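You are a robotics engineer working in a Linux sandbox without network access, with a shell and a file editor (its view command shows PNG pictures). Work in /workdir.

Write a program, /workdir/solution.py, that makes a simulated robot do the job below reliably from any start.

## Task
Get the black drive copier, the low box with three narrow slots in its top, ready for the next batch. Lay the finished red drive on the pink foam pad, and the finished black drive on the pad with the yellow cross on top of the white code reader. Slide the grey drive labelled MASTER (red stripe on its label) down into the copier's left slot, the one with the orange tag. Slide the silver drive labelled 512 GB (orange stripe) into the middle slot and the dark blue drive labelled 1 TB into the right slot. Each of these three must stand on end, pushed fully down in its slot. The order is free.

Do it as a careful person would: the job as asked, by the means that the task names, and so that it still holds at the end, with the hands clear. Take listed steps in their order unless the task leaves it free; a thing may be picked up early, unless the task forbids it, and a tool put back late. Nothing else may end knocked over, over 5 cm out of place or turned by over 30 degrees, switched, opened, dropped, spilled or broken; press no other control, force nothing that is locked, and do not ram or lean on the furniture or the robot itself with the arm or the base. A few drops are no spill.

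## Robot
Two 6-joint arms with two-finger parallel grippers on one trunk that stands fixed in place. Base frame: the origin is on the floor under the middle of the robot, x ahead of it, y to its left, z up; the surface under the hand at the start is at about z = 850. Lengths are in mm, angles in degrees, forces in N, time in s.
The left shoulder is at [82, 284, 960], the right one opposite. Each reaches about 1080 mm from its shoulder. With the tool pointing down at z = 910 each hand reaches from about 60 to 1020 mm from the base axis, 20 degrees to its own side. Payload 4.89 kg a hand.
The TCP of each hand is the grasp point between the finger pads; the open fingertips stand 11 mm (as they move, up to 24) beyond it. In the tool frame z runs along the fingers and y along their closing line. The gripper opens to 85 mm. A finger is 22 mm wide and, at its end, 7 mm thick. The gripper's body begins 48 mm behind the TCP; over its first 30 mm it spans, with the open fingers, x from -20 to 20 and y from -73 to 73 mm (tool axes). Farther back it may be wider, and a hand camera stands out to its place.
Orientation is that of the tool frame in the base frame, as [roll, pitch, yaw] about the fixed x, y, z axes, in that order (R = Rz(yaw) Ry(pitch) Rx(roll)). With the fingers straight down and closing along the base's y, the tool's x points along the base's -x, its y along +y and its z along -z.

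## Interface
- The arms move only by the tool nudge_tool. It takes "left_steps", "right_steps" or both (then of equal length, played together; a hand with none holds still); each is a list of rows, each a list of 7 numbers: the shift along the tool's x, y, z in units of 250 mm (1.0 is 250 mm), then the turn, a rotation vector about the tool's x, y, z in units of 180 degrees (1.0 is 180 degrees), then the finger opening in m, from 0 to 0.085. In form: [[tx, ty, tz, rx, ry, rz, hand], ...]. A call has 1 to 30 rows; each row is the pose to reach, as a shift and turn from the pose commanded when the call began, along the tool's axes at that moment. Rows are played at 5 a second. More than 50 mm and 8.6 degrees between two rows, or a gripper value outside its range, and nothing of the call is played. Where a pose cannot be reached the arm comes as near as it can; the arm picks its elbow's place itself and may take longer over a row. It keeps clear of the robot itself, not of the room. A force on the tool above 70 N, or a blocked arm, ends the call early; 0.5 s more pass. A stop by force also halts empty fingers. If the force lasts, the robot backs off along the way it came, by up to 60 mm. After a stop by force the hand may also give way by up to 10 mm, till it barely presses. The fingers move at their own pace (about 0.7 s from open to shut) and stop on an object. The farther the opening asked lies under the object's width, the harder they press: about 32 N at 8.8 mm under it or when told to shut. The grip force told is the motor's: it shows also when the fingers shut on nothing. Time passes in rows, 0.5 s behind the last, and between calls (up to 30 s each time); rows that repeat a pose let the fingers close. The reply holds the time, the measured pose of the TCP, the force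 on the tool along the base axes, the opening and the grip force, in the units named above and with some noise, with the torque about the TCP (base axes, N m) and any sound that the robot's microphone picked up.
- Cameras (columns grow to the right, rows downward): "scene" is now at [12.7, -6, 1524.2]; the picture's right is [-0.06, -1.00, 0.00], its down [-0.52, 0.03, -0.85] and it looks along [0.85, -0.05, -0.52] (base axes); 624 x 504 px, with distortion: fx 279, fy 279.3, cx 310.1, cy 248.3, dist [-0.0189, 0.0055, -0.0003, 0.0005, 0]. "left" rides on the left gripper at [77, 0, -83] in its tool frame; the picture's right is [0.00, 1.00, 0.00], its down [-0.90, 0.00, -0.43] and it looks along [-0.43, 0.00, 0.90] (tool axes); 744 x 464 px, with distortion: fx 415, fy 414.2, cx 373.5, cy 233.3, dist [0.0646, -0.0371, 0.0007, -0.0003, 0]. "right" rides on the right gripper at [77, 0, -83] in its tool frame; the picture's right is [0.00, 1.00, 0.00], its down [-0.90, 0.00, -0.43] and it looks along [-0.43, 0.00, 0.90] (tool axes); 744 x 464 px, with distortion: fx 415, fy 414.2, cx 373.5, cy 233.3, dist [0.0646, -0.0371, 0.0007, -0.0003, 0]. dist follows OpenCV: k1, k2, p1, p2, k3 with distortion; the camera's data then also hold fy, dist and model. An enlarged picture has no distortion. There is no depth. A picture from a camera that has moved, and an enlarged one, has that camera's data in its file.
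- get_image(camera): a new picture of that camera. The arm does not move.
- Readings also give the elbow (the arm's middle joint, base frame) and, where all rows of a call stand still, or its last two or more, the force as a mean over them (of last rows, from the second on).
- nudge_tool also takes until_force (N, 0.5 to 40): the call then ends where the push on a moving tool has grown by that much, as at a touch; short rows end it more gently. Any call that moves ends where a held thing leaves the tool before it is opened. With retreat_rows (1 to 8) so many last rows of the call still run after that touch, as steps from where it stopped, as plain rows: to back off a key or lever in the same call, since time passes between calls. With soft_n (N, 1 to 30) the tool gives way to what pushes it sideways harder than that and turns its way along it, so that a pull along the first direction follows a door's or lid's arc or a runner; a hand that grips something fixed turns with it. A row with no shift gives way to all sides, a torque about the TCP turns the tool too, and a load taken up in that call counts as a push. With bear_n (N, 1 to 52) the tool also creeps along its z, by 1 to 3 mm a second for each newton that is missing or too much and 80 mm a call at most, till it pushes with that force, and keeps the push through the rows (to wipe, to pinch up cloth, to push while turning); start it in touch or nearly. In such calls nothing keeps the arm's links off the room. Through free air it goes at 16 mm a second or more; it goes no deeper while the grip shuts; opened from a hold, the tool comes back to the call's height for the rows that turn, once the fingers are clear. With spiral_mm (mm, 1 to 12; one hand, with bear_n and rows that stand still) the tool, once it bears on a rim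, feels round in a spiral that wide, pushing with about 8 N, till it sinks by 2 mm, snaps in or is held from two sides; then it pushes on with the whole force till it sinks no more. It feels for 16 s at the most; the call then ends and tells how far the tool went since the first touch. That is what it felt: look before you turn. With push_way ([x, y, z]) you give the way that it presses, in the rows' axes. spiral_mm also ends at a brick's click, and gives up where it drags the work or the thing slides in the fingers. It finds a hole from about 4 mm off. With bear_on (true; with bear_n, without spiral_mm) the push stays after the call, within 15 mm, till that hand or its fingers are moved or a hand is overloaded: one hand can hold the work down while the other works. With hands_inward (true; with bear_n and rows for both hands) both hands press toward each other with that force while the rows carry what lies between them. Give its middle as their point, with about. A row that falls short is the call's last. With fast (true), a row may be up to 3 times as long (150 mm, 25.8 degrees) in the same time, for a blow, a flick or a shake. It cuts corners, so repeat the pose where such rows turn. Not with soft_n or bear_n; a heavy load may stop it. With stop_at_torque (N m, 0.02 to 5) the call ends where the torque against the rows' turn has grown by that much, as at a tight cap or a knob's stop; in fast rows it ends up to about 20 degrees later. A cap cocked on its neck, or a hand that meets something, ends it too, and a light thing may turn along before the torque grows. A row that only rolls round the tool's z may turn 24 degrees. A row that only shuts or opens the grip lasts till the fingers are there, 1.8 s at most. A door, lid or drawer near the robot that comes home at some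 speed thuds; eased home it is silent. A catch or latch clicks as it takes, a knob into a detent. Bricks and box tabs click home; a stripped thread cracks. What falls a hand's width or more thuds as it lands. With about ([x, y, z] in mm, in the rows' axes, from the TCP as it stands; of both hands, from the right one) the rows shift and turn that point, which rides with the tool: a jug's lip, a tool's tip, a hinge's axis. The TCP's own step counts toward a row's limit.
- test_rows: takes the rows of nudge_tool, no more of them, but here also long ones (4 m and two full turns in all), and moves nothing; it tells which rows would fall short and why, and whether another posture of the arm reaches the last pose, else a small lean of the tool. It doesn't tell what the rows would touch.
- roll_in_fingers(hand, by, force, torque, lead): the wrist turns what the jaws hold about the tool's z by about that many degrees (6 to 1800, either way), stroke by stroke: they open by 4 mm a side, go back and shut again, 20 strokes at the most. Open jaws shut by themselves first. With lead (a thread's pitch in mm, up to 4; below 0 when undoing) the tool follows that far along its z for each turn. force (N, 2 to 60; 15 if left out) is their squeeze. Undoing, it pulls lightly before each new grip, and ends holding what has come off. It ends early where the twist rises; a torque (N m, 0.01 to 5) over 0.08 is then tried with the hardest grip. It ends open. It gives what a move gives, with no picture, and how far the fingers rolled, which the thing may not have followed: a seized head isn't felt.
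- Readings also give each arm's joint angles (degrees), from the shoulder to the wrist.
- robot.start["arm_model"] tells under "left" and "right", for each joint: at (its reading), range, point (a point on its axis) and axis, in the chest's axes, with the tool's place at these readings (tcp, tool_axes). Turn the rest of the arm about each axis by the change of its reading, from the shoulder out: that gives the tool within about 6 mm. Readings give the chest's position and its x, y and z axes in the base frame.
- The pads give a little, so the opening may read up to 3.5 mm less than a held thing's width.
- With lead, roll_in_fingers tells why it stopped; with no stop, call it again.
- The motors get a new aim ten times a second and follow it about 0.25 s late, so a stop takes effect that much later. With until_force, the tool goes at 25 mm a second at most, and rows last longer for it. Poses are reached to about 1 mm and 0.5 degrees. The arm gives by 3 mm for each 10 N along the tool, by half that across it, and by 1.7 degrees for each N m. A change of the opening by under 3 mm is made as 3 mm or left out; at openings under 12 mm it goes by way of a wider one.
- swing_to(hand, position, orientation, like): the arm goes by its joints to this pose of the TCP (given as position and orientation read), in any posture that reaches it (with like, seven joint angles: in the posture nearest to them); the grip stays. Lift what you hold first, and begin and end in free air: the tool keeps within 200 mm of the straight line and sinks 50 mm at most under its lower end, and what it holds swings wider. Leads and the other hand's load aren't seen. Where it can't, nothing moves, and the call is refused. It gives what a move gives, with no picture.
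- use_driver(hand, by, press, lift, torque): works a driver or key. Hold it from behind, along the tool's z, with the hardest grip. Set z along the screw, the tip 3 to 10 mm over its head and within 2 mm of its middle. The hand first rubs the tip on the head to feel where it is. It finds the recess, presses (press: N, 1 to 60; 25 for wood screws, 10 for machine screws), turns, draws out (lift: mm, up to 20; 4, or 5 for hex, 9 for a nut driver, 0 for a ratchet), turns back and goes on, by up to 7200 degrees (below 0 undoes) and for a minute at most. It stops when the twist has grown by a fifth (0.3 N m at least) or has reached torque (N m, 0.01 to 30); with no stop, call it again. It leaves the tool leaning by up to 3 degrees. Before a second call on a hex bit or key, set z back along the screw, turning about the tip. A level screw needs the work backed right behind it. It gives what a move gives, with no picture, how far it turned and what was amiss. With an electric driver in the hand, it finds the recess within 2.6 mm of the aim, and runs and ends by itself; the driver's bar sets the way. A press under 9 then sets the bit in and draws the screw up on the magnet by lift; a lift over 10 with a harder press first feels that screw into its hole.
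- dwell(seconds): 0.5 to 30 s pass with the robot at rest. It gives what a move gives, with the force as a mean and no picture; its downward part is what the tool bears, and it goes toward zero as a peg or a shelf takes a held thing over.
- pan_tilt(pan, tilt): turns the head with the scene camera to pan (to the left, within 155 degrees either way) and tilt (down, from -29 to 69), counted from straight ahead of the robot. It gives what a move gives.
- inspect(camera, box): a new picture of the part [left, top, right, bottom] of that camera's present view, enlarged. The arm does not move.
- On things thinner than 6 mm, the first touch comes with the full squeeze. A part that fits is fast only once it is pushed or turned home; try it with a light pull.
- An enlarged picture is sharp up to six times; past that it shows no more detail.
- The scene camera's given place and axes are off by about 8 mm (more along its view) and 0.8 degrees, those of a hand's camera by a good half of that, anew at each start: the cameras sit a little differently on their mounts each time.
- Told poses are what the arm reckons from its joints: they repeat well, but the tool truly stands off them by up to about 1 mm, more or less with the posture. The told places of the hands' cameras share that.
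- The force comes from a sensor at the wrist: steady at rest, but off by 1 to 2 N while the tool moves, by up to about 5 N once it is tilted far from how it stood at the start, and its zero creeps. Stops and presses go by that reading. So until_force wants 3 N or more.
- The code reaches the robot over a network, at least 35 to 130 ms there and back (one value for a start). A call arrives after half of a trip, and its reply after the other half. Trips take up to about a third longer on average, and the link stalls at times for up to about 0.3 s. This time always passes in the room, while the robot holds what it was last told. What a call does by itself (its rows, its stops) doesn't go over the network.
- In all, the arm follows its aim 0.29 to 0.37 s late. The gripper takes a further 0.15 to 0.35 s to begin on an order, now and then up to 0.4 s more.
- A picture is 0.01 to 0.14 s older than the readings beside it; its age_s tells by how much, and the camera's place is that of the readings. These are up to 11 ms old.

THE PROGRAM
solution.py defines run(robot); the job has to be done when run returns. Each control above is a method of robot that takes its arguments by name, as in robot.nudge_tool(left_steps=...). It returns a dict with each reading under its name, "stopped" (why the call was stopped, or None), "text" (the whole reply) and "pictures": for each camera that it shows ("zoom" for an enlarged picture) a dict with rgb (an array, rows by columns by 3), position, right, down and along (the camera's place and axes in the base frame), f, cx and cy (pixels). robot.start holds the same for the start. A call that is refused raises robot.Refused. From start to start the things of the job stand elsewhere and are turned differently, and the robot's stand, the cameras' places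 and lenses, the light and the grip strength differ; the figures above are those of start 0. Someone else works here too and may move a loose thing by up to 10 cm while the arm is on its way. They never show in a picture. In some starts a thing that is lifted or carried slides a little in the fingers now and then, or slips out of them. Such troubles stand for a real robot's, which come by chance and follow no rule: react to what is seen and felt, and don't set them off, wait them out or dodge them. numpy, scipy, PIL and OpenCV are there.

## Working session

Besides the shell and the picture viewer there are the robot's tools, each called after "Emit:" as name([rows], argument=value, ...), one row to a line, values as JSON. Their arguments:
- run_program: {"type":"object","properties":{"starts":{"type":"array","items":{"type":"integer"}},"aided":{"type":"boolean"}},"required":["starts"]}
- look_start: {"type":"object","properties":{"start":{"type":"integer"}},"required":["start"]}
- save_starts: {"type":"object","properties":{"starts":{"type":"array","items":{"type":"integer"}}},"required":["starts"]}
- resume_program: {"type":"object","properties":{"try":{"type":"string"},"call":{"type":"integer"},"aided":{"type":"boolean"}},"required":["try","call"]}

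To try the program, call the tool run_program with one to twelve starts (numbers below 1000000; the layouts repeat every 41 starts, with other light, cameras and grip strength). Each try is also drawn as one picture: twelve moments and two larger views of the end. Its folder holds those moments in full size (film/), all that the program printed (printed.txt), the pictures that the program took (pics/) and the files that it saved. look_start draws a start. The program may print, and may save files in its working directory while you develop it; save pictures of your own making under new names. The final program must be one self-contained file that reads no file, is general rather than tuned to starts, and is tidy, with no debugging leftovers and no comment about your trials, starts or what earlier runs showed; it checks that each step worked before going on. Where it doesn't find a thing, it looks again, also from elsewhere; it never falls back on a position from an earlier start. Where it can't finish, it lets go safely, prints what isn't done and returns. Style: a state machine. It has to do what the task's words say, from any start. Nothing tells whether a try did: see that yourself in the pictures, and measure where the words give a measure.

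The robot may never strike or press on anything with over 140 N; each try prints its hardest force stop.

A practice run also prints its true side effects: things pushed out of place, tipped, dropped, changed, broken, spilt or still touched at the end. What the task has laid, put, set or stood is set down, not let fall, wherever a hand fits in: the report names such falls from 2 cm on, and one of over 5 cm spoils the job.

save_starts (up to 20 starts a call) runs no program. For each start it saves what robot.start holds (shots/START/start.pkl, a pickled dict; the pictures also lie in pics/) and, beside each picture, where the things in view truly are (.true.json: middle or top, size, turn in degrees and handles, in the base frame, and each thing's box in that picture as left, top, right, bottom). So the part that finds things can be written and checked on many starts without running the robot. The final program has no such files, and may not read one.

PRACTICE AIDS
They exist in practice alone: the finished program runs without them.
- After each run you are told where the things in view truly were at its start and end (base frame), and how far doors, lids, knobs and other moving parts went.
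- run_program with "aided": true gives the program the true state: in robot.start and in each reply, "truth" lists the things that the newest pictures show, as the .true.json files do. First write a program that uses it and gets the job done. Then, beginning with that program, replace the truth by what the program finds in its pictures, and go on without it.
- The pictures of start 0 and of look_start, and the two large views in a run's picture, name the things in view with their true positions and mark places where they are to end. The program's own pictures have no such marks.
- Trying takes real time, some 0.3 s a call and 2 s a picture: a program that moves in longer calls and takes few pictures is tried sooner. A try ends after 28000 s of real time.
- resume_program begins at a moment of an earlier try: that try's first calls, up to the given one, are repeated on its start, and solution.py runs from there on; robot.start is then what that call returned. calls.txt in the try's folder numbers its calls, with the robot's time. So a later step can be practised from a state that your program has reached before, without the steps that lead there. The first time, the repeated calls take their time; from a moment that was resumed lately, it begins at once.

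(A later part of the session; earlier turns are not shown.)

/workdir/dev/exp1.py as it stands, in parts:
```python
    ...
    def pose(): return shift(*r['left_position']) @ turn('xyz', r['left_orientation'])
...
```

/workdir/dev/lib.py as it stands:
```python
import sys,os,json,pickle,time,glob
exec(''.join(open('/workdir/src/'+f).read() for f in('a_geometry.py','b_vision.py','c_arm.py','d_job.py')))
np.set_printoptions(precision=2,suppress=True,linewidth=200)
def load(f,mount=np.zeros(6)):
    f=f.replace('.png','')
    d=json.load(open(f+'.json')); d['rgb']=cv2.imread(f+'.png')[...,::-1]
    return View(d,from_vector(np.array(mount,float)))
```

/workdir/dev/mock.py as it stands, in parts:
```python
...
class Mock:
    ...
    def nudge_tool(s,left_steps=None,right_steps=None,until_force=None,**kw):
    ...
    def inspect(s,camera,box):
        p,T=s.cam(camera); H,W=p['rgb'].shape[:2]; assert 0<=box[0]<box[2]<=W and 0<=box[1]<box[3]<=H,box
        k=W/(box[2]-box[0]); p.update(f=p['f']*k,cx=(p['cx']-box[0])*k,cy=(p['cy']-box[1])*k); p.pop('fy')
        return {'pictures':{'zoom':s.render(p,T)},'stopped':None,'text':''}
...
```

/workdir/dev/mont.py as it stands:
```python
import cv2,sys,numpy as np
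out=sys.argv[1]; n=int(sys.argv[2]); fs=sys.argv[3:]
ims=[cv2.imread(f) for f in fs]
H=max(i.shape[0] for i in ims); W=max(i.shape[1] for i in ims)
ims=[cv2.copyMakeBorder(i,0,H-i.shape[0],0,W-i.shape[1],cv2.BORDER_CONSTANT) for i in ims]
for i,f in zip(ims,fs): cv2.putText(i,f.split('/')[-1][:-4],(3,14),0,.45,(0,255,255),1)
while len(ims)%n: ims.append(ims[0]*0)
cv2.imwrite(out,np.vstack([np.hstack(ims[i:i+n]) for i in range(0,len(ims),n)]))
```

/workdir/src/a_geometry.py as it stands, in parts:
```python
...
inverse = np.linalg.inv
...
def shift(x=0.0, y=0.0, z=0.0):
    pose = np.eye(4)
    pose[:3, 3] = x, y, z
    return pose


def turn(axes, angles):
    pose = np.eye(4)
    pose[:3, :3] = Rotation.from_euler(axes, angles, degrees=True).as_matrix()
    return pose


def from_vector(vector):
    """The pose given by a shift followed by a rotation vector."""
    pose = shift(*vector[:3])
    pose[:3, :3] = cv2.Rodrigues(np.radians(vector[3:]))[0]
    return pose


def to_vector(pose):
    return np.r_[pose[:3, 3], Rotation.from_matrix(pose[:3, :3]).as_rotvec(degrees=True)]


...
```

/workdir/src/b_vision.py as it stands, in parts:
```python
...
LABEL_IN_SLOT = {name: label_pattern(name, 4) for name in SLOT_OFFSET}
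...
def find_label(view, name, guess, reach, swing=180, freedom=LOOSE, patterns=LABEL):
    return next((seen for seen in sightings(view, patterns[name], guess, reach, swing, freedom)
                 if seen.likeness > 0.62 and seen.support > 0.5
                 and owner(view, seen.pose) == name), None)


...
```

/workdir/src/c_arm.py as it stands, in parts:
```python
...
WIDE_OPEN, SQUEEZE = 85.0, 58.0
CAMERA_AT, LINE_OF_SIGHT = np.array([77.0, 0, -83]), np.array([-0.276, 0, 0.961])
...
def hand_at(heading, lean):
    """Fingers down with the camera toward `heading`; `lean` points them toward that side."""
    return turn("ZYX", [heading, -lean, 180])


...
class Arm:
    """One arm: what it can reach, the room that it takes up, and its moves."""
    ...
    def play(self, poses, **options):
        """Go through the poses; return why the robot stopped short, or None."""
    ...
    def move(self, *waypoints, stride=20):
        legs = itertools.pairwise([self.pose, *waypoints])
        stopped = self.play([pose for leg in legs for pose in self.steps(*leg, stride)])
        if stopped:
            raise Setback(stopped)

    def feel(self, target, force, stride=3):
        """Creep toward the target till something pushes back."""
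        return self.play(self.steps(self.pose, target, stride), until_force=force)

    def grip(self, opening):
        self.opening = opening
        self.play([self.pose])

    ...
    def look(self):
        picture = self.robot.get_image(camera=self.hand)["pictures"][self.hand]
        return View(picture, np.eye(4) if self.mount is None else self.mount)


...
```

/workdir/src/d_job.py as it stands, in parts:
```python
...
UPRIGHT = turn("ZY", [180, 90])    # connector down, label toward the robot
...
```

Emit:
resume_program(try="007_start0", call=122, aided=true)

```text
start 0: the program ran to its end; ended at 221 s after 23 calls; force stops 0; side effects: drive b is still touched; picture: runs/008_start0/film.png
truly, at the start (base frame, mm): solid-state drive middle [863.0, 73.0, 935.0], turned -90.0 degrees; antistatic foam pad middle [668.0, -30.0, 863.0]; solid-state drive middle [863.0, -37.0, 935.0], turned -90.0 degrees; code reader pad top [685.0, -341.0, 912.0], turned -90.0 degrees; solid-state drive middle [611.0, 315.0, 855.0], turned 135.0 degrees; solid-state drive middle [669.0, 195.0, 855.0], turned -1.0 degrees; solid-state drive middle [627.0, 83.0, 855.0], turned 151.0 degrees; cleanroom wiper middle [677.0, 459.0, 853.0], its own corners [[621.0, 510.0, 851.0], [619.0, 505.0, 851.0], [624.0, 503.0, 852.0], [631.0, 507.0, 854.0]], 30% lying open; solvent dispenser middle [780.0, 314.0, 894.0], turned -90.0 degrees; desiccator door middle [880.0, 496.0, 1114.0], turned to 0.0 degrees (shut 0.0, open 105.0); desiccator nitrogen valve middle [847.0, 365.0, 900.0], turned to -0.0 degrees (shut 0.0, open 90.0); memory card middle [642.0, 575.0, 852.0], turned -80.0 degrees; antistatic brush middle [801.0, 470.0, 857.0], turned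 -87.0 degrees; flash drive middle [697.0, 564.0, 855.0], turned -98.0 degrees; desiccator power switch middle [883.0, 467.0, 896.0], turned to 7.0 degrees (shut -7.0, open 7.0); drive copier mode dial middle [760.0, 107.0, 891.0], turned to -60.0 degrees (shut -60.0, open 60.0)
truly, at the end (base frame, mm): solid-state drive middle [670.0, -30.0, 880.0], turned 2.0 degrees; antistatic foam pad middle [668.0, -31.0, 863.0]; solid-state drive middle [692.0, -341.0, 917.0], turned -90.0 degrees; code reader pad top [685.0, -341.0, 912.0], turned -90.0 degrees; solid-state drive middle [863.0, 73.0, 940.0], turned 3.0 degrees; solid-state drive middle [863.0, -37.0, 979.0], turned -180.0 degrees; drive copier stop button middle [767.0, 1.0, 896.0], slid to -0.0 (shut 0.0, open 2.0); drive copier power switch middle [764.0, -72.0, 885.0], turned to 7.0 degrees (shut -7.0, open 7.0); drive copier mode dial middle [760.0, 107.0, 891.0], turned to -60.0 degrees (shut -60.0, open 60.0); pen middle [692.0, -136.0, 855.0], turned -4.0 degrees; monitor middle [1074.0, -58.0, 1074.0], turned -90.0 degrees; code reader scan button middle [609.0, -372.0, 886.0], slid to -0.0 (shut 0.0, open 2.0)
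truly, parts that move: desiccator door turns from 0 (shut) to 105 (open) degrees: 0 at the start, 0 to 0 on the way, 0 at the end; desiccator nitrogen valve turns from 0 (shut) to 90 (open) degrees: -0 at the start, -0 to -0 on the way, -0 at the end; desiccator power switch turns from -7 (shut) to 7 (open) degrees: 7 at the start, 7 to 7 on the way, 7 at the end; drive copier mode dial turns from -60 (shut) to 60 (open) degrees: -60 at the start, -60 to -60 on the way, -60 at the end; code reader scan button slides from 0 (shut) to 2 (open) mm: -0 at the start, -0 to -0 on the way, -0 at the end; drive copier start button slides from 0 (shut) to 2 (open) mm: -0 at the start, -0 to -0 on the way, -0 at the end; drive copier stop button slides from 0 (shut) to 2 (open) mm: -0 at the start, -0 to -0 on the way, -0 at the end; drive copier power switch turns from -7 (shut) to 7 (open) degrees: 7 at the start, 7 to 7 on the way, 7 at the end
```

```bash
cd /workdir && cat runs/008_start0/log.txt
```

```text
time_s: 189.8
left_position: [845.9, -37.5, 1006.7]
left_orientation: [179.7, 44.9, -179.7]
left_contact_force: [-0.5, 2.0, 0.3]
left_torque: [-0.24, 0.03, -0.16]
left_grip_width: 70.1
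left_grip_force: 31.8
left_joint angles: [26.7, 47.5, 0.0, 62.8, 151.7, 108.9, 19.9]
left_elbow: [337.0, 273.0, 1247.0]
right_position: [379.7, -462.1, 1200.1]
right_orientation: [-180.0, 0.1, 180.0]
right_contact_force: [-0.2, 0.2, 0.5]
right_torque: [-0.01, -0.04, -0.01]
right_grip_width: 85.1
right_grip_force: 0.2
right_joint angles: [-32.0, -25.9, 0.0, 101.2, 75.3, 90.0, -32.1]
right_elbow: [-94.0, -316.0, 1342.1]
left joints allow a turn about the tool's z of: [190.0, -150.0]
chest position: [-0.1, 0.1, 959.9]
chest axes: [[1.0, 0.0, 0.0], [0.0, 1.0, 0.0], [0.0, 0.0, 1.0]]
head pan, tilt: [0.1, 44.1]
down 1 191.2 [846.0, -37.3, 1005.2] [179.7, 44.9, -179.7] [-0.8, 2.3, 0.3] [-0.27, -0.01, -0.19] 70.1 
down 2 192.5 [846.0, -37.3, 1005.2] [179.7, 44.9, -179.7] [-0.7, 2.3, 0.2] [-0.26, 0.0, -0.18] 70.1 
down 3 193.9 [845.4, -37.3, 1003.5] [179.7, 44.9, -179.7] [-0.6, 2.1, 0.4] [-0.26, -0.01, -0.18] 70.1 
down 4 195.3 [845.8, -37.3, 1002.8] [179.7, 44.9, -179.7] [-0.7, 2.7, 0.0] [-0.31, -0.03, -0.24] 70.1 
down 5 196.6 [845.9, -37.8, 1001.8] [179.7, 44.9, -179.7] [-0.8, 2.6, 0.3] [-0.29, -0.01, -0.23] 70.1 
down 6 198.0 [846.0, -37.9, 1000.7] [179.7, 44.9, -179.7] [-0.8, 2.4, 0.7] [-0.26, 0.02, -0.2] 70.1 
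down 7 199.4 [845.9, -36.9, 999.9] [179.7, 44.9, -179.7] [-0.9, 2.4, 0.6] [-0.27, -0.02, -0.2] 70.1 
down 8 200.8 [846.3, -37.9, 999.1] [179.6, 45.0, -179.8] [-0.5, 3.2, 2.0] [-0.22, 0.01, -0.2] 70.1 
down 9 202.1 [845.0, -37.5, 997.7] [179.7, 45.2, -179.7] [0.7, 2.7, 3.2] [-0.24, -0.13, -0.2] 70.1 
down 10 203.5 [845.7, -37.7, 997.5] [179.7, 44.8, -179.7] [-0.5, 2.5, 4.8] [-0.22, 0.06, -0.2] 70.1 
down 11 204.8 [846.2, -37.3, 996.6] [179.9, 44.8, -179.6] [-1.2, 1.4, 5.5] [-0.3, 0.02, -0.23] 70.1 
down 12 206.2 [845.5, -37.2, 995.7] [179.8, 45.0, -179.7] [-0.2, 2.6, 7.0] [-0.26, -0.11, -0.23] 70.1 
down 13 207.6 [845.7, -37.5, 994.9] [179.8, 45.0, -179.6] [-1.1, 2.5, 8.9] [-0.19, 0.01, -0.15] 70.1 
down 14 209.0 [845.9, -37.5, 993.9] [179.8, 45.0, -179.6] [-2.3, 3.0, 10.9] [-0.18, 0.0, -0.15] 70.1 
down 15 210.3 [845.8, -38.0, 992.6] [179.2, 45.1, -180.0] [-1.5, 3.2, 12.9] [-0.26, -0.06, -0.2] 70.1 
down 16 211.7 [846.0, -37.1, 991.9] [-179.8, 44.8, -179.3] [-0.9, 2.1, 13.7] [-0.21, -0.1, -0.15] 70.1 
down 17 213.1 [845.8, -37.6, 989.4] [179.6, 44.9, -179.6] [-1.3, 2.7, 13.9] [-0.18, -0.05, -0.16] 70.1 
down 18 214.4 [845.7, -37.4, 988.7] [179.7, 45.0, -179.9] [-2.7, 3.3, 13.2] [-0.23, -0.16, -0.08] 70.1 
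down 19 215.8 [845.8, -37.5, 988.0] [179.7, 45.0, -180.0] [-2.7, 3.4, 13.8] [-0.23, -0.14, -0.16] 70.1 
down 20 217.2 [846.3, -37.4, 986.3] [179.8, 44.7, -179.4] [-1.4, 3.5, 13.8] [-0.26, -0.13, -0.25] 70.1 
down 21 218.5 [845.6, -37.7, 985.6] [179.3, 45.0, 179.9] [-0.2, 2.6, 13.9] [-0.26, -0.14, -0.11] 70.1 
time_s: 218.5
left_position: [845.6, -37.7, 985.6]
left_orientation: [179.3, 45.0, 179.9]
left_contact_force: [-0.2, 2.6, 13.9]
left_mean force: [-0.38, 2.81, 13.55]
left_torque: [-0.26, -0.14, -0.11]
left_grip_width: 70.1
left_grip_force: 31.6
left_joint angles: [26.8, 48.7, 0.0, 63.8, 154.1, 109.2, 19.7]
left_elbow: [342.1, 270.0, 1239.9]
right_position: [379.3, -462.0, 1200.2]
right_orientation: [-180.0, 0.1, 180.0]
right_contact_force: [-0.2, 0.3, 0.3]
right_mean force: [-0.18, 0.22, 0.58]
right_torque: [-0.02, -0.04, 0.0]
right_grip_width: 85.1
right_grip_force: 0.0
right_joint angles: [-32.0, -25.9, 0.0, 101.2, 75.3, 90.0, -32.1]
right_elbow: [-94.0, -316.0, 1342.1]
left joints allow a turn about the tool's z of: [190.0, -150.0]
chest position: [-0.4, 0.1, 959.9]
chest axes: [[1.0, 0.0, 0.0004], [0.0, 1.0, 0.0], [-0.0004, 0.0, 1.0]]
head pan, tilt: [0.1, 44.1]
up 220.7 [846.7, -37.5, 999.2] [179.8, 44.3, -179.8] [-0.9, 2.3, 2.1] [-0.22, 0.01, -0.17] 70.1 
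```

```bash
cd /workdir && ls runs/008_start0/pics | tail -8; python3 - <<'E'
exec(open('dev/lib.py').read())
m=[-3.16, -0.38, -0.75, -0.3, -0.02, -0.52]
fs=sorted(glob.glob('runs/008_start0/pics/*_left.png'))
v=load(fs[-1],m)
s=find_label(v,'blue',shift(862,-37,970)@UPRIGHT,30,10)
print(to_vector(inverse(UPRIGHT)@s.pose)[3:],s.pose[:3,3],s.likeness)
os.system(f'python3 dev/mont.py view/a.png 2 runs/007_start0/pics/147_left.png {fs[-1]}')
im=cv2.imread('view/a.png'); cv2.imwrite('view/a.png',(255*(im/255.)**.6).astype(np.uint8))
E
```

```text
173_left.json
173_left.png
[ 0.1   1.07 -0.31] [861.71 -37.26 965.1 ] 0.8934223651885986
```

View /workdir/view/a.png

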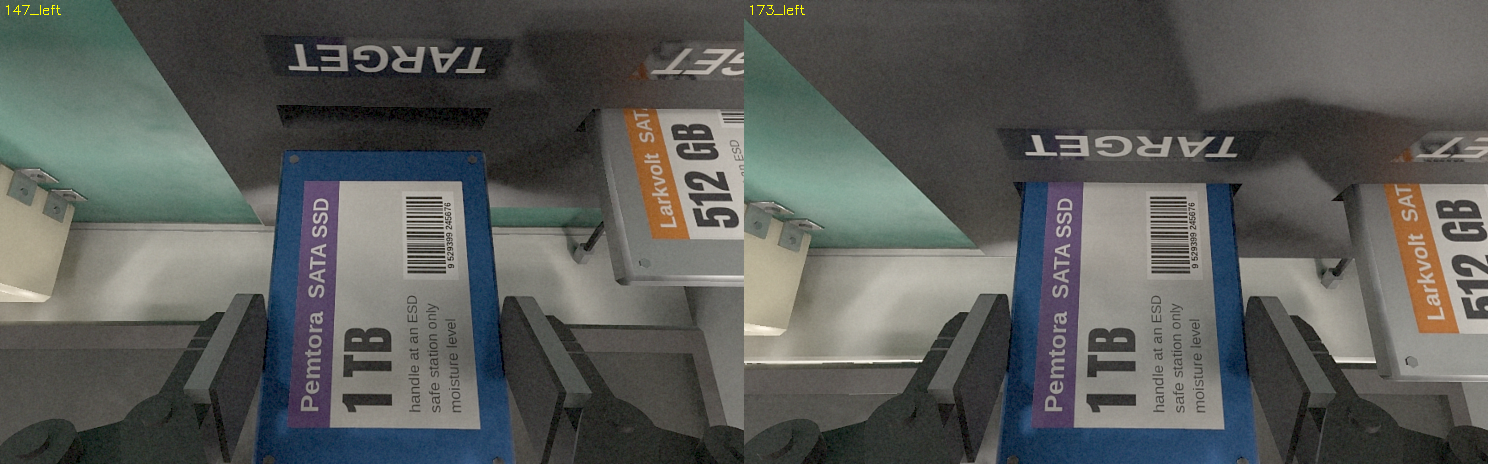

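```bash
cd /workdir && cat > dev/exp1.py <<'E'

def run(robot):
    np.set_printoptions(precision=1, suppress=True, linewidth=200)
    r = robot.start
    def pose(): return shift(*r['left_position']) @ turn('xyz', r['left_orientation'])
    f = open('log.txt', 'w')
    cmd = pose()
    def go(poses, tag='', **kw):
        nonlocal r, cmd
        o = inverse(cmd)
        r = robot.nudge_tool(left_steps=[(to_vector(o @ p) / np.repeat([250, 180], 3)).tolist() + [.058] for p in poses], **kw)
        cmd = poses[-1] if not r['stopped'] else pose()
        snd=[l for l in r['text'].split('\n') if 'sound' in l or 'hear' in l]
        print(tag, 'cmd', round(cmd[2,3],1), r['left_position'], r['left_orientation'], r['left_contact_force'], r['left_torque'], r['left_grip_width'], (r['stopped'] or '')[:100], snd or '', file=f)
        return r['stopped']
    P = pose()
    for dx, dy in ((0, 0), (-1.5, 0), (1.2, 0), (0, 1.5), (1.5, 220), (0, 220)):
        Q = shift(dx, dy) @ P
        cmd = pose()
        if abs(Q[1,3]-cmd[1,3])>50:
            go([shift(z=40)@cmd, shift(z=80)@cmd]+[shift(0,44*k,80)@cmd for k in range(1,6)]+[shift(z=80)@Q,shift(z=40)@Q,shift(z=10)@Q]); cmd=pose()
        go([Q] * 2, f'== {dx} {dy}')
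        cmd = pose()
        for k in (9, 14, 20, 28, 36, 44, 50, 54, 58, 62):
            go([shift(z=-k+3) @ Q] + [shift(z=-k) @ Q] * 2, f'down {k}')
            if r['left_contact_force'][2] > 21: break
        go([shift(z=-40) @ Q] * 2, 'up')
        go([shift(z=-20) @ Q] * 2, 'up')
        go([shift(z=8) @ Q] * 2, 'up')
        if r['left_grip_width']<65: break
    f.close()
E
cat src/a_geometry.py dev/exp1.py > solution.py
```

```text
(no output)
```

Emit:
resume_program(try="007_start0", call=122)

```text
start 0: the program ran to its end; ended at 278 s after 67 calls; force stops 0; side effects: drive b is still touched; picture: runs/009_start0/film.png
truly, at the start (base frame, mm): solid-state drive middle [863.0, 73.0, 935.0], turned -90.0 degrees; antistatic foam pad middle [668.0, -30.0, 863.0]; solid-state drive middle [863.0, -37.0, 935.0], turned -90.0 degrees; code reader pad top [685.0, -341.0, 912.0], turned -90.0 degrees; solid-state drive middle [611.0, 315.0, 855.0], turned 135.0 degrees; solid-state drive middle [669.0, 195.0, 855.0], turned -1.0 degrees; solid-state drive middle [627.0, 83.0, 855.0], turned 151.0 degrees; cleanroom wiper middle [677.0, 459.0, 853.0], its own corners [[621.0, 510.0, 851.0], [619.0, 505.0, 851.0], [624.0, 503.0, 852.0], [631.0, 507.0, 854.0]], 30% lying open; solvent dispenser middle [780.0, 314.0, 894.0], turned -90.0 degrees; desiccator door middle [880.0, 496.0, 1114.0], turned to 0.0 degrees (shut 0.0, open 105.0); desiccator nitrogen valve middle [847.0, 365.0, 900.0], turned to -0.0 degrees (shut 0.0, open 90.0); memory card middle [642.0, 575.0, 852.0], turned -80.0 degrees; antistatic brush middle [801.0, 470.0, 857.0], turned -87.0 degrees; flash drive middle [697.0, 564.0, 855.0], turned -98.0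 degrees; desiccator power switch middle [883.0, 467.0, 896.0], turned to 7.0 degrees (shut -7.0, open 7.0); drive copier mode dial middle [760.0, 107.0, 891.0], turned to -60.0 degrees (shut -60.0, open 60.0)
truly, at the end (base frame, mm): solid-state drive middle [670.0, -30.0, 880.0], turned 2.0 degrees; antistatic foam pad middle [668.0, -31.0, 863.0]; solid-state drive middle [692.0, -341.0, 917.0], turned -90.0 degrees; code reader pad top [685.0, -341.0, 912.0], turned -90.0 degrees; solid-state drive middle [611.0, 315.0, 855.0], turned 135.0 degrees; solid-state drive middle [863.0, 73.0, 940.0], turned 3.0 degrees; solid-state drive middle [860.0, 183.0, 1016.0], turned 0.0 degrees; drive copier mode dial middle [760.0, 107.0, 891.0], turned to -60.0 degrees (shut -60.0, open 60.0); solvent dispenser middle [780.0, 314.0, 894.0], turned -90.0 degrees; desiccator nitrogen valve middle [847.0, 365.0, 900.0], turned to -0.0 degrees (shut 0.0, open 90.0); drive copier stop button middle [767.0, 1.0, 896.0], slid to -0.0 (shut 0.0, open 2.0); drive copier power switch middle [764.0, -72.0, 885.0], turned to 7.0 degrees (shut -7.0, open 7.0); memory module middle [1041.0, 402.0, 1122.0], turned -2.0 degrees; antistatic brush middle [801.0, 470.0, 857.0], turned -87.0 degrees; dry desiccant canister middle [1091.0, 392.0, 982.0], turned -86.0 degrees; desiccator door middle [880.0, 496.0, 1114.0], turned to 0.0 degrees (shut 0.0, open 105.0)
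truly, parts that move: desiccator door turns from 0 (shut) to 105 (open) degrees: 0 at the start, 0 to 0 on the way, 0 at the end; desiccator nitrogen valve turns from 0 (shut) to 90 (open) degrees: -0 at the start, -0 to -0 on the way, -0 at the end; desiccator power switch turns from -7 (shut) to 7 (open) degrees: 7 at the start, 7 to 7 on the way, 7 at the end; drive copier mode dial turns from -60 (shut) to 60 (open) degrees: -60 at the start, -60 to -60 on the way, -60 at the end; drive copier stop button slides from 0 (shut) to 2 (open) mm: -0 at the start, -0 to -0 on the way, -0 at the end; drive copier power switch turns from -7 (shut) to 7 (open) degrees: 7 at the start, 7 to 7 on the way, 7 at the end; code reader scan button slides from 0 (shut) to 2 (open) mm: -0 at the start, -0 to -0 on the way, -0 at the end
```

```bash
cd /workdir && cat runs/009_start0/log.txt
```

```text
== 0 0 cmd 1006.7 [845.9, -37.4, 1006.4] [179.7, 44.9, -179.7] [-0.4, 2.2, 0.5] [-0.25, 0.06, -0.18] 70.1  
down 9 cmd 997.7 [845.9, -37.5, 999.0] [179.7, 45.0, -179.7] [-0.3, 2.8, 2.2] [-0.3, 0.03, -0.24] 70.1  
down 14 cmd 992.7 [845.6, -37.3, 996.1] [179.8, 45.2, -179.7] [-0.5, 2.8, 6.4] [-0.29, -0.09, -0.21] 70.1  
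down 20 cmd 986.7 [844.8, -37.2, 993.4] [179.9, 45.6, -179.5] [-0.2, 2.8, 10.9] [-0.21, -0.15, -0.21] 70.1  
down 28 cmd 978.7 [845.0, -37.2, 986.3] [179.9, 45.6, -179.5] [-1.1, 2.9, 13.8] [-0.25, -0.12, -0.2] 70.1  
down 36 cmd 970.7 [845.1, -37.6, 978.7] [179.9, 45.6, -179.5] [-2.0, 3.2, 14.2] [-0.21, -0.09, -0.16] 70.1  
down 44 cmd 962.7 [845.3, -37.3, 971.0] [179.9, 45.6, -179.5] [-1.9, 3.3, 14.2] [-0.25, -0.09, -0.18] 70.1  
down 50 cmd 956.7 [845.2, -37.3, 965.2] [179.9, 45.6, -179.5] [-2.2, 3.7, 14.3] [-0.26, -0.07, -0.2] 70.1  
down 54 cmd 952.7 [845.3, -37.3, 960.7] [179.9, 45.6, -179.5] [-2.8, 3.6, 13.9] [-0.25, -0.15, -0.22] 70.1  
down 58 cmd 948.7 [845.0, -37.6, 960.0] [179.8, 45.9, -179.6] [-0.1, 3.1, 18.1] [-0.14, -0.19, -0.17] 70.1  
down 62 cmd 944.7 [845.0, -37.6, 959.8] [179.9, 46.2, -179.5] [-2.6, 4.2, 23.7] [-0.24, -0.26, -0.26] 70.1  
up cmd 966.7 [846.0, -37.4, 962.8] [179.7, 44.4, -179.8] [-1.3, 2.2, -10.1] [-0.28, 0.29, -0.22] 70.1  
up cmd 986.7 [846.0, -37.3, 986.9] [179.8, 44.5, -179.7] [-0.3, 1.4, -10.4] [-0.22, 0.22, -0.18] 70.1  
up cmd 1014.7 [844.8, -37.1, 1018.2] [179.8, 45.0, -179.7] [-0.2, 2.0, 0.6] [-0.2, 0.08, -0.16] 70.1  
== -1.5 0 cmd 1006.7 [845.1, -36.8, 1003.9] [179.7, 44.9, -179.7] [-0.8, 2.5, 0.9] [-0.26, 0.04, -0.2] 70.1  
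down 9 cmd 997.7 [844.2, -37.7, 998.6] [179.7, 45.0, -179.7] [-0.1, 2.4, 2.6] [-0.19, 0.03, -0.14] 70.1  
down 14 cmd 992.7 [844.4, -37.7, 995.9] [179.8, 45.4, -179.6] [0.6, 2.9, 7.3] [-0.25, 0.0, -0.2] 70.1  
down 20 cmd 986.7 [844.3, -37.5, 993.1] [179.9, 45.7, -179.5] [1.0, 3.0, 12.0] [-0.25, -0.16, -0.22] 70.1  
down 28 cmd 978.7 [844.1, -37.4, 986.5] [179.9, 45.9, -179.5] [0.9, 3.0, 14.2] [-0.24, -0.19, -0.19] 70.1  
down 36 cmd 970.7 [844.5, -37.4, 978.1] [179.9, 45.9, -179.5] [0.4, 2.5, 13.6] [-0.13, -0.3, -0.07] 70.1  
down 44 cmd 962.7 [844.6, -37.4, 970.7] [-180.0, 45.9, -179.5] [0.2, 2.2, 13.5] [-0.15, -0.3, -0.09] 70.1  
down 50 cmd 956.7 [844.6, -37.4, 964.8] [-180.0, 45.8, -179.5] [-0.1, 3.0, 14.3] [-0.22, -0.19, -0.16] 70.1  
down 54 cmd 952.7 [844.6, -37.3, 960.4] [-180.0, 45.8, -179.5] [-0.2, 2.8, 14.0] [-0.2, -0.27, -0.17] 70.1  
down 58 cmd 948.7 [844.6, -37.5, 959.6] [-180.0, 46.0, -179.5] [0.1, 3.3, 18.9] [-0.43, -0.37, -0.5] 70.1  
down 62 cmd 944.7 [844.6, -37.5, 959.3] [-179.9, 46.4, -179.4] [-0.1, 3.4, 26.0] [-0.17, -0.34, -0.19] 70.1  
up cmd 966.7 [845.3, -37.5, 962.8] [179.8, 44.5, -179.7] [0.1, 1.9, -10.6] [-0.28, 0.08, -0.21] 70.1  
up cmd 986.7 [844.8, -37.4, 986.4] [179.9, 44.8, -179.6] [1.5, 1.7, -10.1] [-0.3, 0.09, -0.2] 70.1  
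up cmd 1014.7 [844.8, -37.6, 1014.7] [179.7, 44.9, -179.7] [-0.2, 2.3, 0.3] [-0.26, 0.05, -0.18] 70.1  
== 1.2 0 cmd 1006.7 [847.0, -37.6, 1007.1] [179.7, 44.9, -179.7] [-0.8, 2.3, 0.6] [-0.25, 0.02, -0.2] 70.1  
down 9 cmd 997.7 [846.7, -37.5, 999.4] [-180.0, 45.2, -179.5] [-0.8, 2.8, 3.8] [-0.33, -0.07, -0.18] 70.1  
down 14 cmd 992.7 [846.2, -37.5, 999.2] [-179.9, 45.6, -179.4] [-1.7, 3.1, 11.1] [-0.25, -0.17, -0.24] 70.1  
down 20 cmd 986.7 [845.8, -37.4, 999.2] [-179.9, 46.1, -179.4] [-3.0, 3.4, 20.6] [-0.1, -0.24, -0.16] 70.1  
down 28 cmd 978.7 [845.1, -37.4, 994.7] [-179.9, 46.4, -179.3] [-4.6, 4.6, 25.7] [-0.19, -0.26, -0.17] 70.1  
up cmd 966.7 [844.0, -38.0, 981.9] [-179.8, 46.4, -179.3] [-6.2, 4.3, 25.0] [-0.24, -0.27, -0.18] 70.1  
up cmd 986.7 [847.0, -37.4, 986.3] [179.7, 44.9, -179.7] [-0.7, 2.6, 0.2] [-0.28, 0.01, -0.25] 70.1  
up cmd 1014.7 [846.7, -37.3, 1014.5] [179.7, 44.9, -179.7] [0.1, 2.4, 0.0] [-0.27, 0.05, -0.2] 70.1  
== 0 1.5 cmd 1006.7 [846.1, -36.3, 1006.6] [179.7, 44.9, -179.7] [-0.2, 2.3, 0.3] [-0.25, 0.06, -0.21] 70.1  
down 9 cmd 997.7 [846.3, -35.6, 998.0] [179.7, 44.9, -179.7] [-0.1, 2.4, 0.5] [-0.27, 0.08, -0.21] 70.1  
down 14 cmd 992.7 [846.5, -35.6, 993.0] [179.7, 44.9, -179.7] [-0.6, 1.9, 0.6] [-0.23, 0.04, -0.16] 70.1  
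down 20 cmd 986.7 [846.2, -35.6, 986.8] [179.7, 44.9, -179.7] [-0.6, 2.5, 0.7] [-0.28, 0.03, -0.21] 70.1  
down 28 cmd 978.7 [846.3, -35.4, 982.6] [-179.9, 45.3, -179.5] [-0.4, 3.0, 6.8] [-0.14, -0.07, -0.22] 70.1  
down 36 cmd 970.7 [845.1, -35.5, 982.5] [-179.9, 46.1, -179.4] [-2.2, 4.2, 16.6] [-0.53, -0.24, -0.3] 70.1  
down 44 cmd 962.7 [843.9, -35.7, 979.3] [-179.8, 46.4, -179.2] [-6.1, 5.0, 24.5] [-0.23, -0.24, -0.18] 70.1  
up cmd 966.7 [844.3, -35.7, 979.4] [-179.9, 46.0, -179.3] [-5.1, 3.6, 19.1] [-0.02, -0.23, -0.04] 70.1  
up cmd 986.7 [845.7, -35.6, 987.2] [179.7, 44.9, -179.7] [-0.1, 2.4, 0.2] [-0.25, 0.06, -0.21] 70.1  
up cmd 1014.7 [846.1, -35.5, 1015.1] [179.7, 44.9, -179.7] [-0.5, 2.1, 0.3] [-0.22, 0.02, -0.18] 70.1  
 cmd 1016.7 [847.6, 182.2, 1017.2] [179.7, 44.9, -179.7] [-0.4, 1.6, 0.2] [-0.17, 0.03, -0.12] 70.1  
== 1.5 220 cmd 1006.7 [847.7, 182.1, 1007.0] [179.7, 44.9, -179.7] [-0.6, 2.4, 0.2] [-0.25, 0.01, -0.19] 70.1  
down 9 cmd 997.7 [847.0, 183.0, 997.3] [179.7, 44.9, -179.7] [-0.5, 2.5, 0.4] [-0.26, 0.03, -0.19] 70.1  
down 14 cmd 992.7 [846.9, 183.0, 991.9] [179.7, 44.9, -179.7] [-0.9, 2.3, 0.3] [-0.26, 0.0, -0.18] 70.1  
down 20 cmd 986.7 [847.0, 183.1, 986.3] [179.7, 44.9, -179.7] [-0.5, 2.2, 0.7] [-0.25, 0.06, -0.19] 70.1  
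down 28 cmd 978.7 [847.0, 183.1, 979.5] [180.0, 45.1, -179.5] [-0.6, 3.1, 3.1] [-0.39, -0.05, -0.24] 70.1  
down 36 cmd 970.7 [845.9, 183.1, 979.5] [180.0, 45.8, -179.4] [-4.5, 3.5, 15.5] [0.04, -0.14, -0.05] 70.1  
down 44 cmd 962.7 [844.8, 183.1, 976.6] [179.9, 46.4, -179.5] [-6.8, 4.2, 23.7] [-0.27, -0.3, -0.19] 70.1  
up cmd 966.7 [845.2, 183.1, 976.8] [179.9, 46.0, -179.5] [-5.4, 3.9, 17.8] [-0.5, -0.23, -0.37] 70.1  
up cmd 986.7 [847.3, 182.6, 985.9] [179.7, 44.9, -179.7] [-0.5, 2.4, -0.1] [-0.28, -0.01, -0.22] 70.1  
up cmd 1014.7 [847.6, 182.9, 1014.3] [179.7, 44.9, -179.7] [-0.5, 2.1, 0.1] [-0.21, 0.02, -0.18] 70.1  
== 0 220 cmd 1006.7 [845.5, 182.8, 1006.9] [179.7, 44.9, -179.7] [-0.4, 2.3, 0.3] [-0.24, 0.06, -0.2] 70.1  
down 9 cmd 997.7 [845.6, 182.7, 997.3] [179.7, 44.9, -179.7] [-0.2, 2.1, 0.5] [-0.26, 0.07, -0.16] 70.1  
down 14 cmd 992.7 [845.7, 182.7, 992.3] [179.7, 44.9, -179.7] [-0.7, 2.1, 0.1] [-0.25, -0.03, -0.16] 70.1  
down 20 cmd 986.7 [845.5, 182.7, 986.4] [179.7, 44.9, -179.7] [-0.5, 1.9, 0.6] [-0.24, 0.07, -0.15] 70.1  
down 28 cmd 978.7 [845.9, 182.7, 978.2] [179.7, 44.9, -179.7] [-0.4, 2.1, 0.6] [-0.25, 0.07, -0.16] 70.1  
down 36 cmd 970.7 [845.1, 182.4, 977.0] [179.8, 45.5, -179.7] [-3.0, 4.1, 9.3] [-0.41, -0.09, -0.18] 70.1  
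down 44 cmd 962.7 [844.6, 182.5, 976.4] [179.9, 46.4, -179.6] [-6.4, 4.1, 21.7] [-0.31, -0.33, -0.17] 70.1  
up cmd 966.7 [844.7, 182.5, 976.5] [179.9, 46.0, -179.5] [-3.9, 2.7, 15.8] [-0.05, -0.27, -0.06] 70.1  
up cmd 986.7 [846.4, 182.3, 986.6] [179.7, 44.9, -179.7] [-0.4, 1.9, 0.3] [-0.21, 0.02, -0.16] 70.1  
up cmd 1014.7 [846.4, 182.2, 1014.4] [179.7, 44.9, -179.7] [-0.4, 2.6, 0.0] [-0.27, -0.01, -0.25] 70.1  
```

```bash
cd /workdir && cat > dev/exp2.py <<'E'

def run(robot):
    arm = Arm(robot, 'left'); arm.opening = SQUEEZE
    P = arm.pose
    arm.move(shift(z=30) @ P, shift(-280, 0, 30) @ P)
    T = shift(560, 180, 935) @ hand_at(180, -60)
    arm.move(T)
    arm.feel(shift(z=-25) @ T, 4)
    arm.grip(85)
    arm.move(shift(z=100) @ arm.pose)
    for lean, d in ((15, 190), (-15, 190)):
        arm.move(shift(520, 180, 855) @ hand_at(180, lean) @ shift(*-(CAMERA_AT + d * LINE_OF_SIGHT)))
        arm.look()
    arm.move(shift(z=60)@arm.pose, arm.rest)
    robot.inspect(camera='scene', box=[160, 161, 352, 317])
E
cat src/a_geometry.py src/b_vision.py src/c_arm.py dev/exp2.py > solution.py
```

```text
(no output)
```

Emit:
resume_program(try="007_start0", call=158)

```text
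start 0: the program ran to its end; ended at 264 s after 12 calls; force stops 0; side effects: none; picture: runs/010_start0/film.png
truly, at the start (base frame, mm): solid-state drive middle [863.0, 73.0, 935.0], turned -90.0 degrees; antistatic foam pad middle [668.0, -30.0, 863.0]; solid-state drive middle [863.0, -37.0, 935.0], turned -90.0 degrees; code reader pad top [685.0, -341.0, 912.0], turned -90.0 degrees; solid-state drive middle [611.0, 315.0, 855.0], turned 135.0 degrees; solid-state drive middle [669.0, 195.0, 855.0], turned -1.0 degrees; solid-state drive middle [627.0, 83.0, 855.0], turned 151.0 degrees; cleanroom wiper middle [677.0, 459.0, 853.0], its own corners [[621.0, 510.0, 851.0], [619.0, 505.0, 851.0], [624.0, 503.0, 852.0], [631.0, 507.0, 854.0]], 30% lying open; solvent dispenser middle [780.0, 314.0, 894.0], turned -90.0 degrees; desiccator door middle [880.0, 496.0, 1114.0], turned to 0.0 degrees (shut 0.0, open 105.0); desiccator nitrogen valve middle [847.0, 365.0, 900.0], turned to -0.0 degrees (shut 0.0, open 90.0); memory card middle [642.0, 575.0, 852.0], turned -80.0 degrees; antistatic brush middle [801.0, 470.0, 857.0], turned -87.0 degrees; flash drive middle [697.0, 564.0, 855.0], turned -98.0 degrees; desiccator power switch middle [883.0, 467.0, 896.0], turned to 7.0 degrees (shut -7.0, open 7.0); drive copier mode dial middle [760.0, 107.0, 891.0], turned to -60.0 degrees (shut -60.0, open 60.0)
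truly, at the end (base frame, mm): solid-state drive middle [670.0, -30.0, 880.0], turned 2.0 degrees; antistatic foam pad middle [668.0, -31.0, 863.0]; solid-state drive middle [692.0, -341.0, 917.0], turned -90.0 degrees; code reader pad top [685.0, -341.0, 912.0], turned -90.0 degrees; solid-state drive middle [684.0, 246.0, 855.0], turned 156.0 degrees; solid-state drive middle [863.0, 73.0, 940.0], turned 3.0 degrees; solid-state drive middle [862.0, -36.0, 940.0], turned 0.0 degrees; code reader scan button middle [609.0, -372.0, 886.0], slid to -0.0 (shut 0.0, open 2.0)
truly, parts that move: desiccator door turns from 0 (shut) to 105 (open) degrees: 0 at the start, 0 to 0 on the way, 0 at the end; desiccator nitrogen valve turns from 0 (shut) to 90 (open) degrees: -0 at the start, -0 to -0 on the way, -0 at the end; desiccator power switch turns from -7 (shut) to 7 (open) degrees: 7 at the start, 7 to 7 on the way, 7 at the end; drive copier mode dial turns from -60 (shut) to 60 (open) degrees: -60 at the start, -60 to -60 on the way, -60 at the end; drive copier stop button slides from 0 (shut) to 2 (open) mm: -0 at the start, -0 to -0 on the way, -0 at the end; drive copier power switch turns from -7 (shut) to 7 (open) degrees: 7 at the start, 7 to 7 on the way, 7 at the end; code reader scan button slides from 0 (shut) to 2 (open) mm: -0 at the start, -0 to -0 on the way, -0 at the end; test bench cards drawer slides from 0 (shut) to 380 (open) mm: 0 at the start, 0 to 0 on the way, 0 at the end
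```

```bash
cd /workdir && python3 dev/mont.py view/a.png 2 $(ls runs/010_start0/pics/*.png | tail -3) runs/007_start0/pics/247_zoom.png
```

```text
(no output)
```

View /workdir/view/a.png

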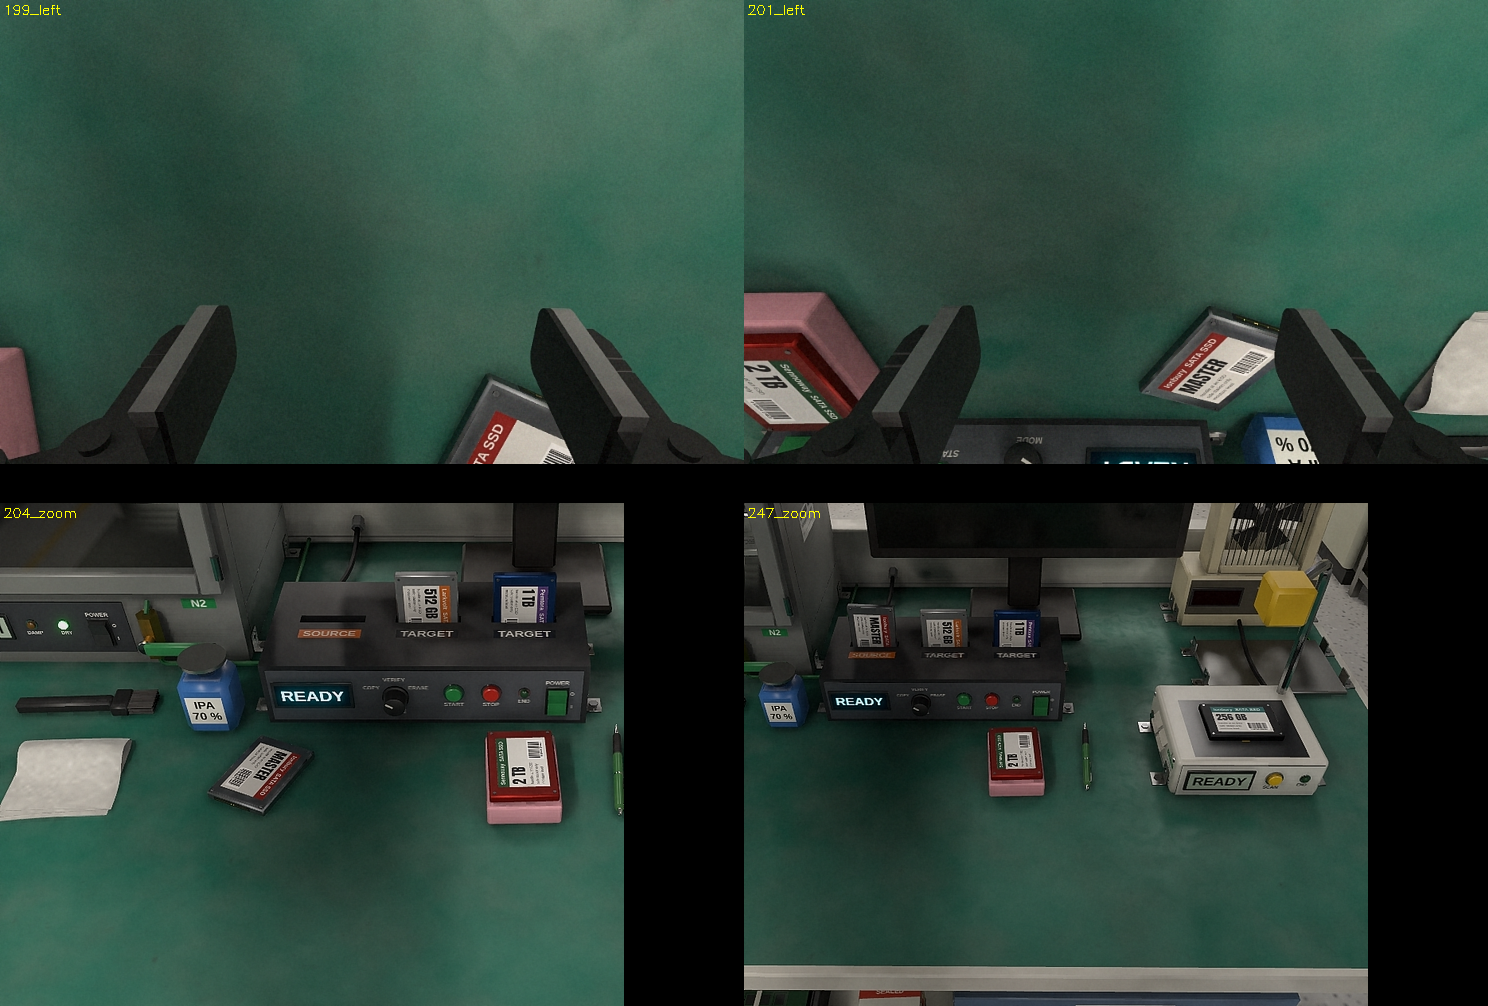

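Emit:
resume_program(try="007_start0", call=85)

```text
start 0: the program ran to its end; ended at 166 s after 12 calls; force stops 0; side effects: none; picture: runs/011_start0/film.png
truly, at the start (base frame, mm): solid-state drive middle [863.0, 73.0, 935.0], turned -90.0 degrees; antistatic foam pad middle [668.0, -30.0, 863.0]; solid-state drive middle [863.0, -37.0, 935.0], turned -90.0 degrees; code reader pad top [685.0, -341.0, 912.0], turned -90.0 degrees; solid-state drive middle [611.0, 315.0, 855.0], turned 135.0 degrees; solid-state drive middle [669.0, 195.0, 855.0], turned -1.0 degrees; solid-state drive middle [627.0, 83.0, 855.0], turned 151.0 degrees; cleanroom wiper middle [677.0, 459.0, 853.0], its own corners [[621.0, 510.0, 851.0], [619.0, 505.0, 851.0], [624.0, 503.0, 852.0], [631.0, 507.0, 854.0]], 30% lying open; solvent dispenser middle [780.0, 314.0, 894.0], turned -90.0 degrees; desiccator door middle [880.0, 496.0, 1114.0], turned to 0.0 degrees (shut 0.0, open 105.0); desiccator nitrogen valve middle [847.0, 365.0, 900.0], turned to -0.0 degrees (shut 0.0, open 90.0); memory card middle [642.0, 575.0, 852.0], turned -80.0 degrees; antistatic brush middle [801.0, 470.0, 857.0], turned -87.0 degrees; flash drive middle [697.0, 564.0, 855.0], turned -98.0 degrees; desiccator power switch middle [883.0, 467.0, 896.0], turned to 7.0 degrees (shut -7.0, open 7.0); drive copier mode dial middle [760.0, 107.0, 891.0], turned to -60.0 degrees (shut -60.0, open 60.0)
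truly, at the end (base frame, mm): solid-state drive middle [670.0, -30.0, 880.0], turned 2.0 degrees; antistatic foam pad middle [668.0, -31.0, 863.0]; solid-state drive middle [692.0, -341.0, 917.0], turned -90.0 degrees; code reader pad top [685.0, -341.0, 912.0], turned -90.0 degrees; solid-state drive middle [611.0, 315.0, 855.0], turned 135.0 degrees; solid-state drive middle [540.0, 181.0, 855.0], turned 0.0 degrees; solid-state drive middle [627.0, 83.0, 855.0], turned 151.0 degrees; code reader scan button middle [609.0, -372.0, 886.0], slid to -0.0 (shut 0.0, open 2.0); memory card middle [642.0, 575.0, 852.0], turned -80.0 degrees
truly, parts that move: desiccator door turns from 0 (shut) to 105 (open) degrees: 0 at the start, 0 to 0 on the way, 0 at the end; desiccator nitrogen valve turns from 0 (shut) to 90 (open) degrees: -0 at the start, -0 to -0 on the way, -0 at the end; desiccator power switch turns from -7 (shut) to 7 (open) degrees: 7 at the start, 7 to 7 on the way, 7 at the end; drive copier mode dial turns from -60 (shut) to 60 (open) degrees: -60 at the start, -60 to -60 on the way, -60 at the end; code reader scan button slides from 0 (shut) to 2 (open) mm: -0 at the start, -0 to -0 on the way, -0 at the end; drive copier start button slides from 0 (shut) to 2 (open) mm: -0 at the start, -0 to -0 on the way, -0 at the end; drive copier stop button slides from 0 (shut) to 2 (open) mm: -0 at the start, -0 to -0 on the way, -0 at the end; drive copier power switch turns from -7 (shut) to 7 (open) degrees: 7 at the start, 7 to 7 on the way, 7 at the end
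```

```bash
cd /workdir && python3 dev/mont.py view/a.png 2 $(ls runs/011_start0/pics/*.png | tail -3)
```

```text
(no output)
```

View /workdir/view/a.png

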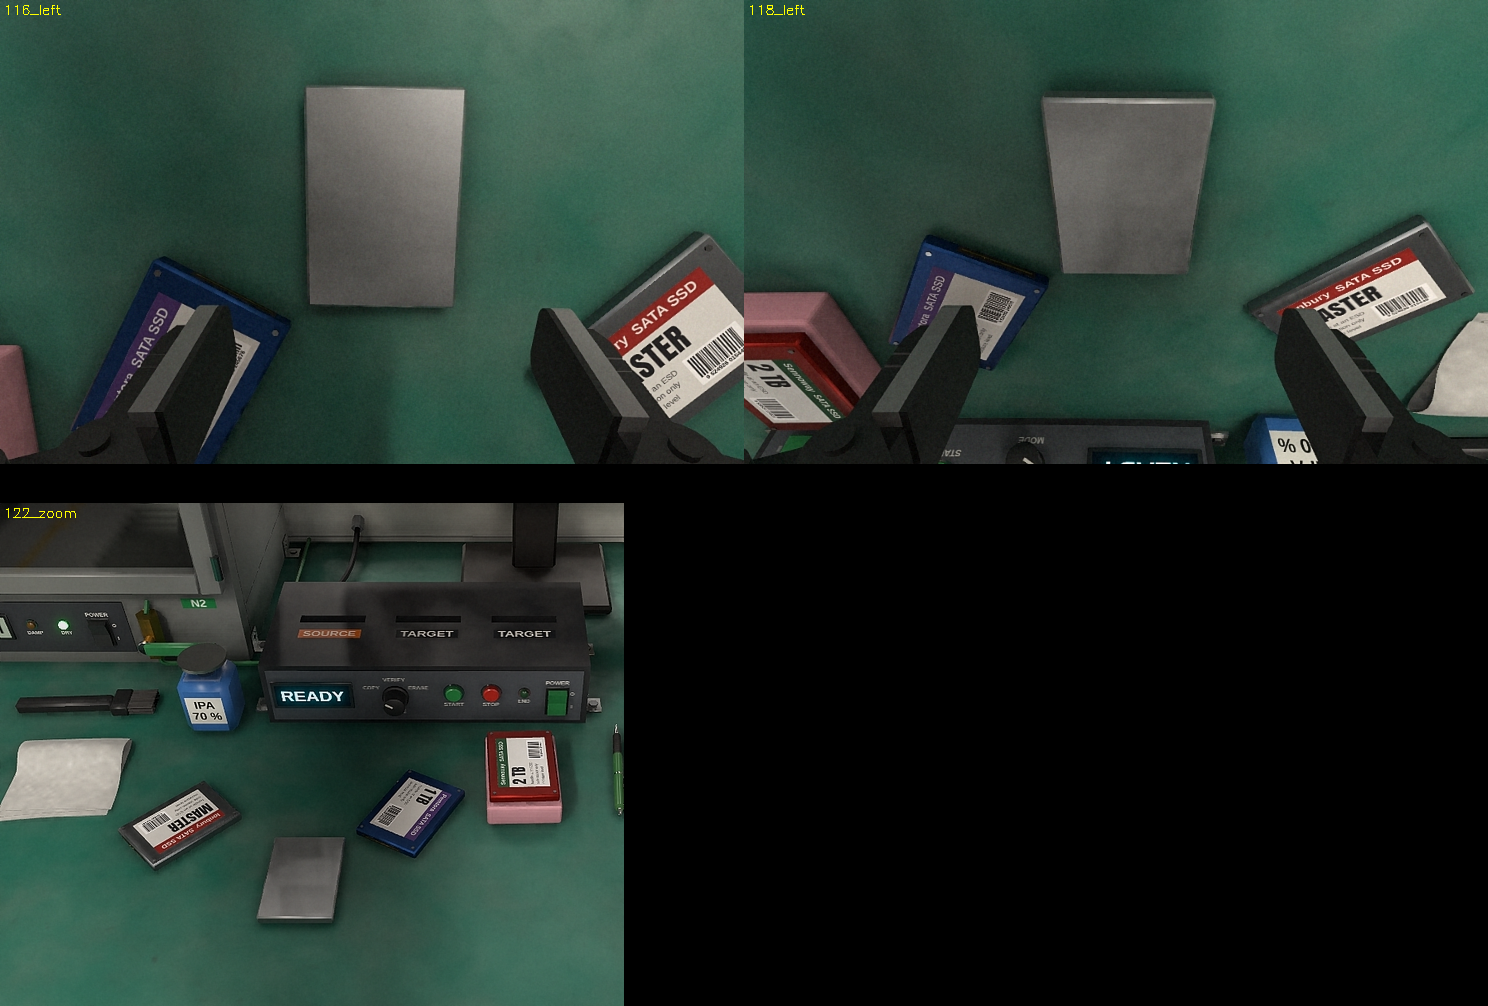

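```bash
cd /workdir && cat > dev/exp3.py <<'E'

def run(robot):
    np.set_printoptions(precision=1, suppress=True, linewidth=200)
    arm = Arm(robot, 'left'); arm.opening = 0
    arm.mount=from_vector(np.array([-3.16, -0.38, -0.75, -0.3, -0.02, -0.52]))
    def say(t): r=arm.reply; print(t, r['left_position'], r['left_orientation'], r['left_contact_force'], r['left_grip_width'], (r['stopped'] or '')[:60])
    T = shift(866, 183, 1040) @ hand_at(180, 0)
    arm.move(shift(z=40) @ arm.pose, shift(z=30)@T, T); say('above')
    arm.feel(shift(z=-45) @ T, 4); say('touch')
    arm.feel(shift(z=-60) @ T, 25); say('press')
    arm.move(shift(z=30)@T); arm.grip(85)
    arm.move(shift(815, 183, 990) @ hand_at(180, -45)); s=find_label(arm.look(),'master',shift(864,183,940)@turn('ZY',[180,90]),30,10,patterns=LABEL_IN_SLOT); print(s and s.pose[:3,3])
    arm.opening=0
    T = shift(692, -330, 960) @ hand_at(90, -35)
    arm.move(shift(700,100,1040)@hand_at(150,-35), shift(0,100,40)@T, T); say('black')
    arm.feel(shift(z=-30) @ T, 4); say('touch')
    P=arm.pose
    arm.play([shift(0,y,-5)@P for y in (0,0,4,8,12,16,20)]); say('drag')
    arm.move(shift(z=30)@arm.pose)
E
cat src/a_geometry.py src/b_vision.py src/c_arm.py dev/exp3.py > solution.py
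```

```text
(no output)
```

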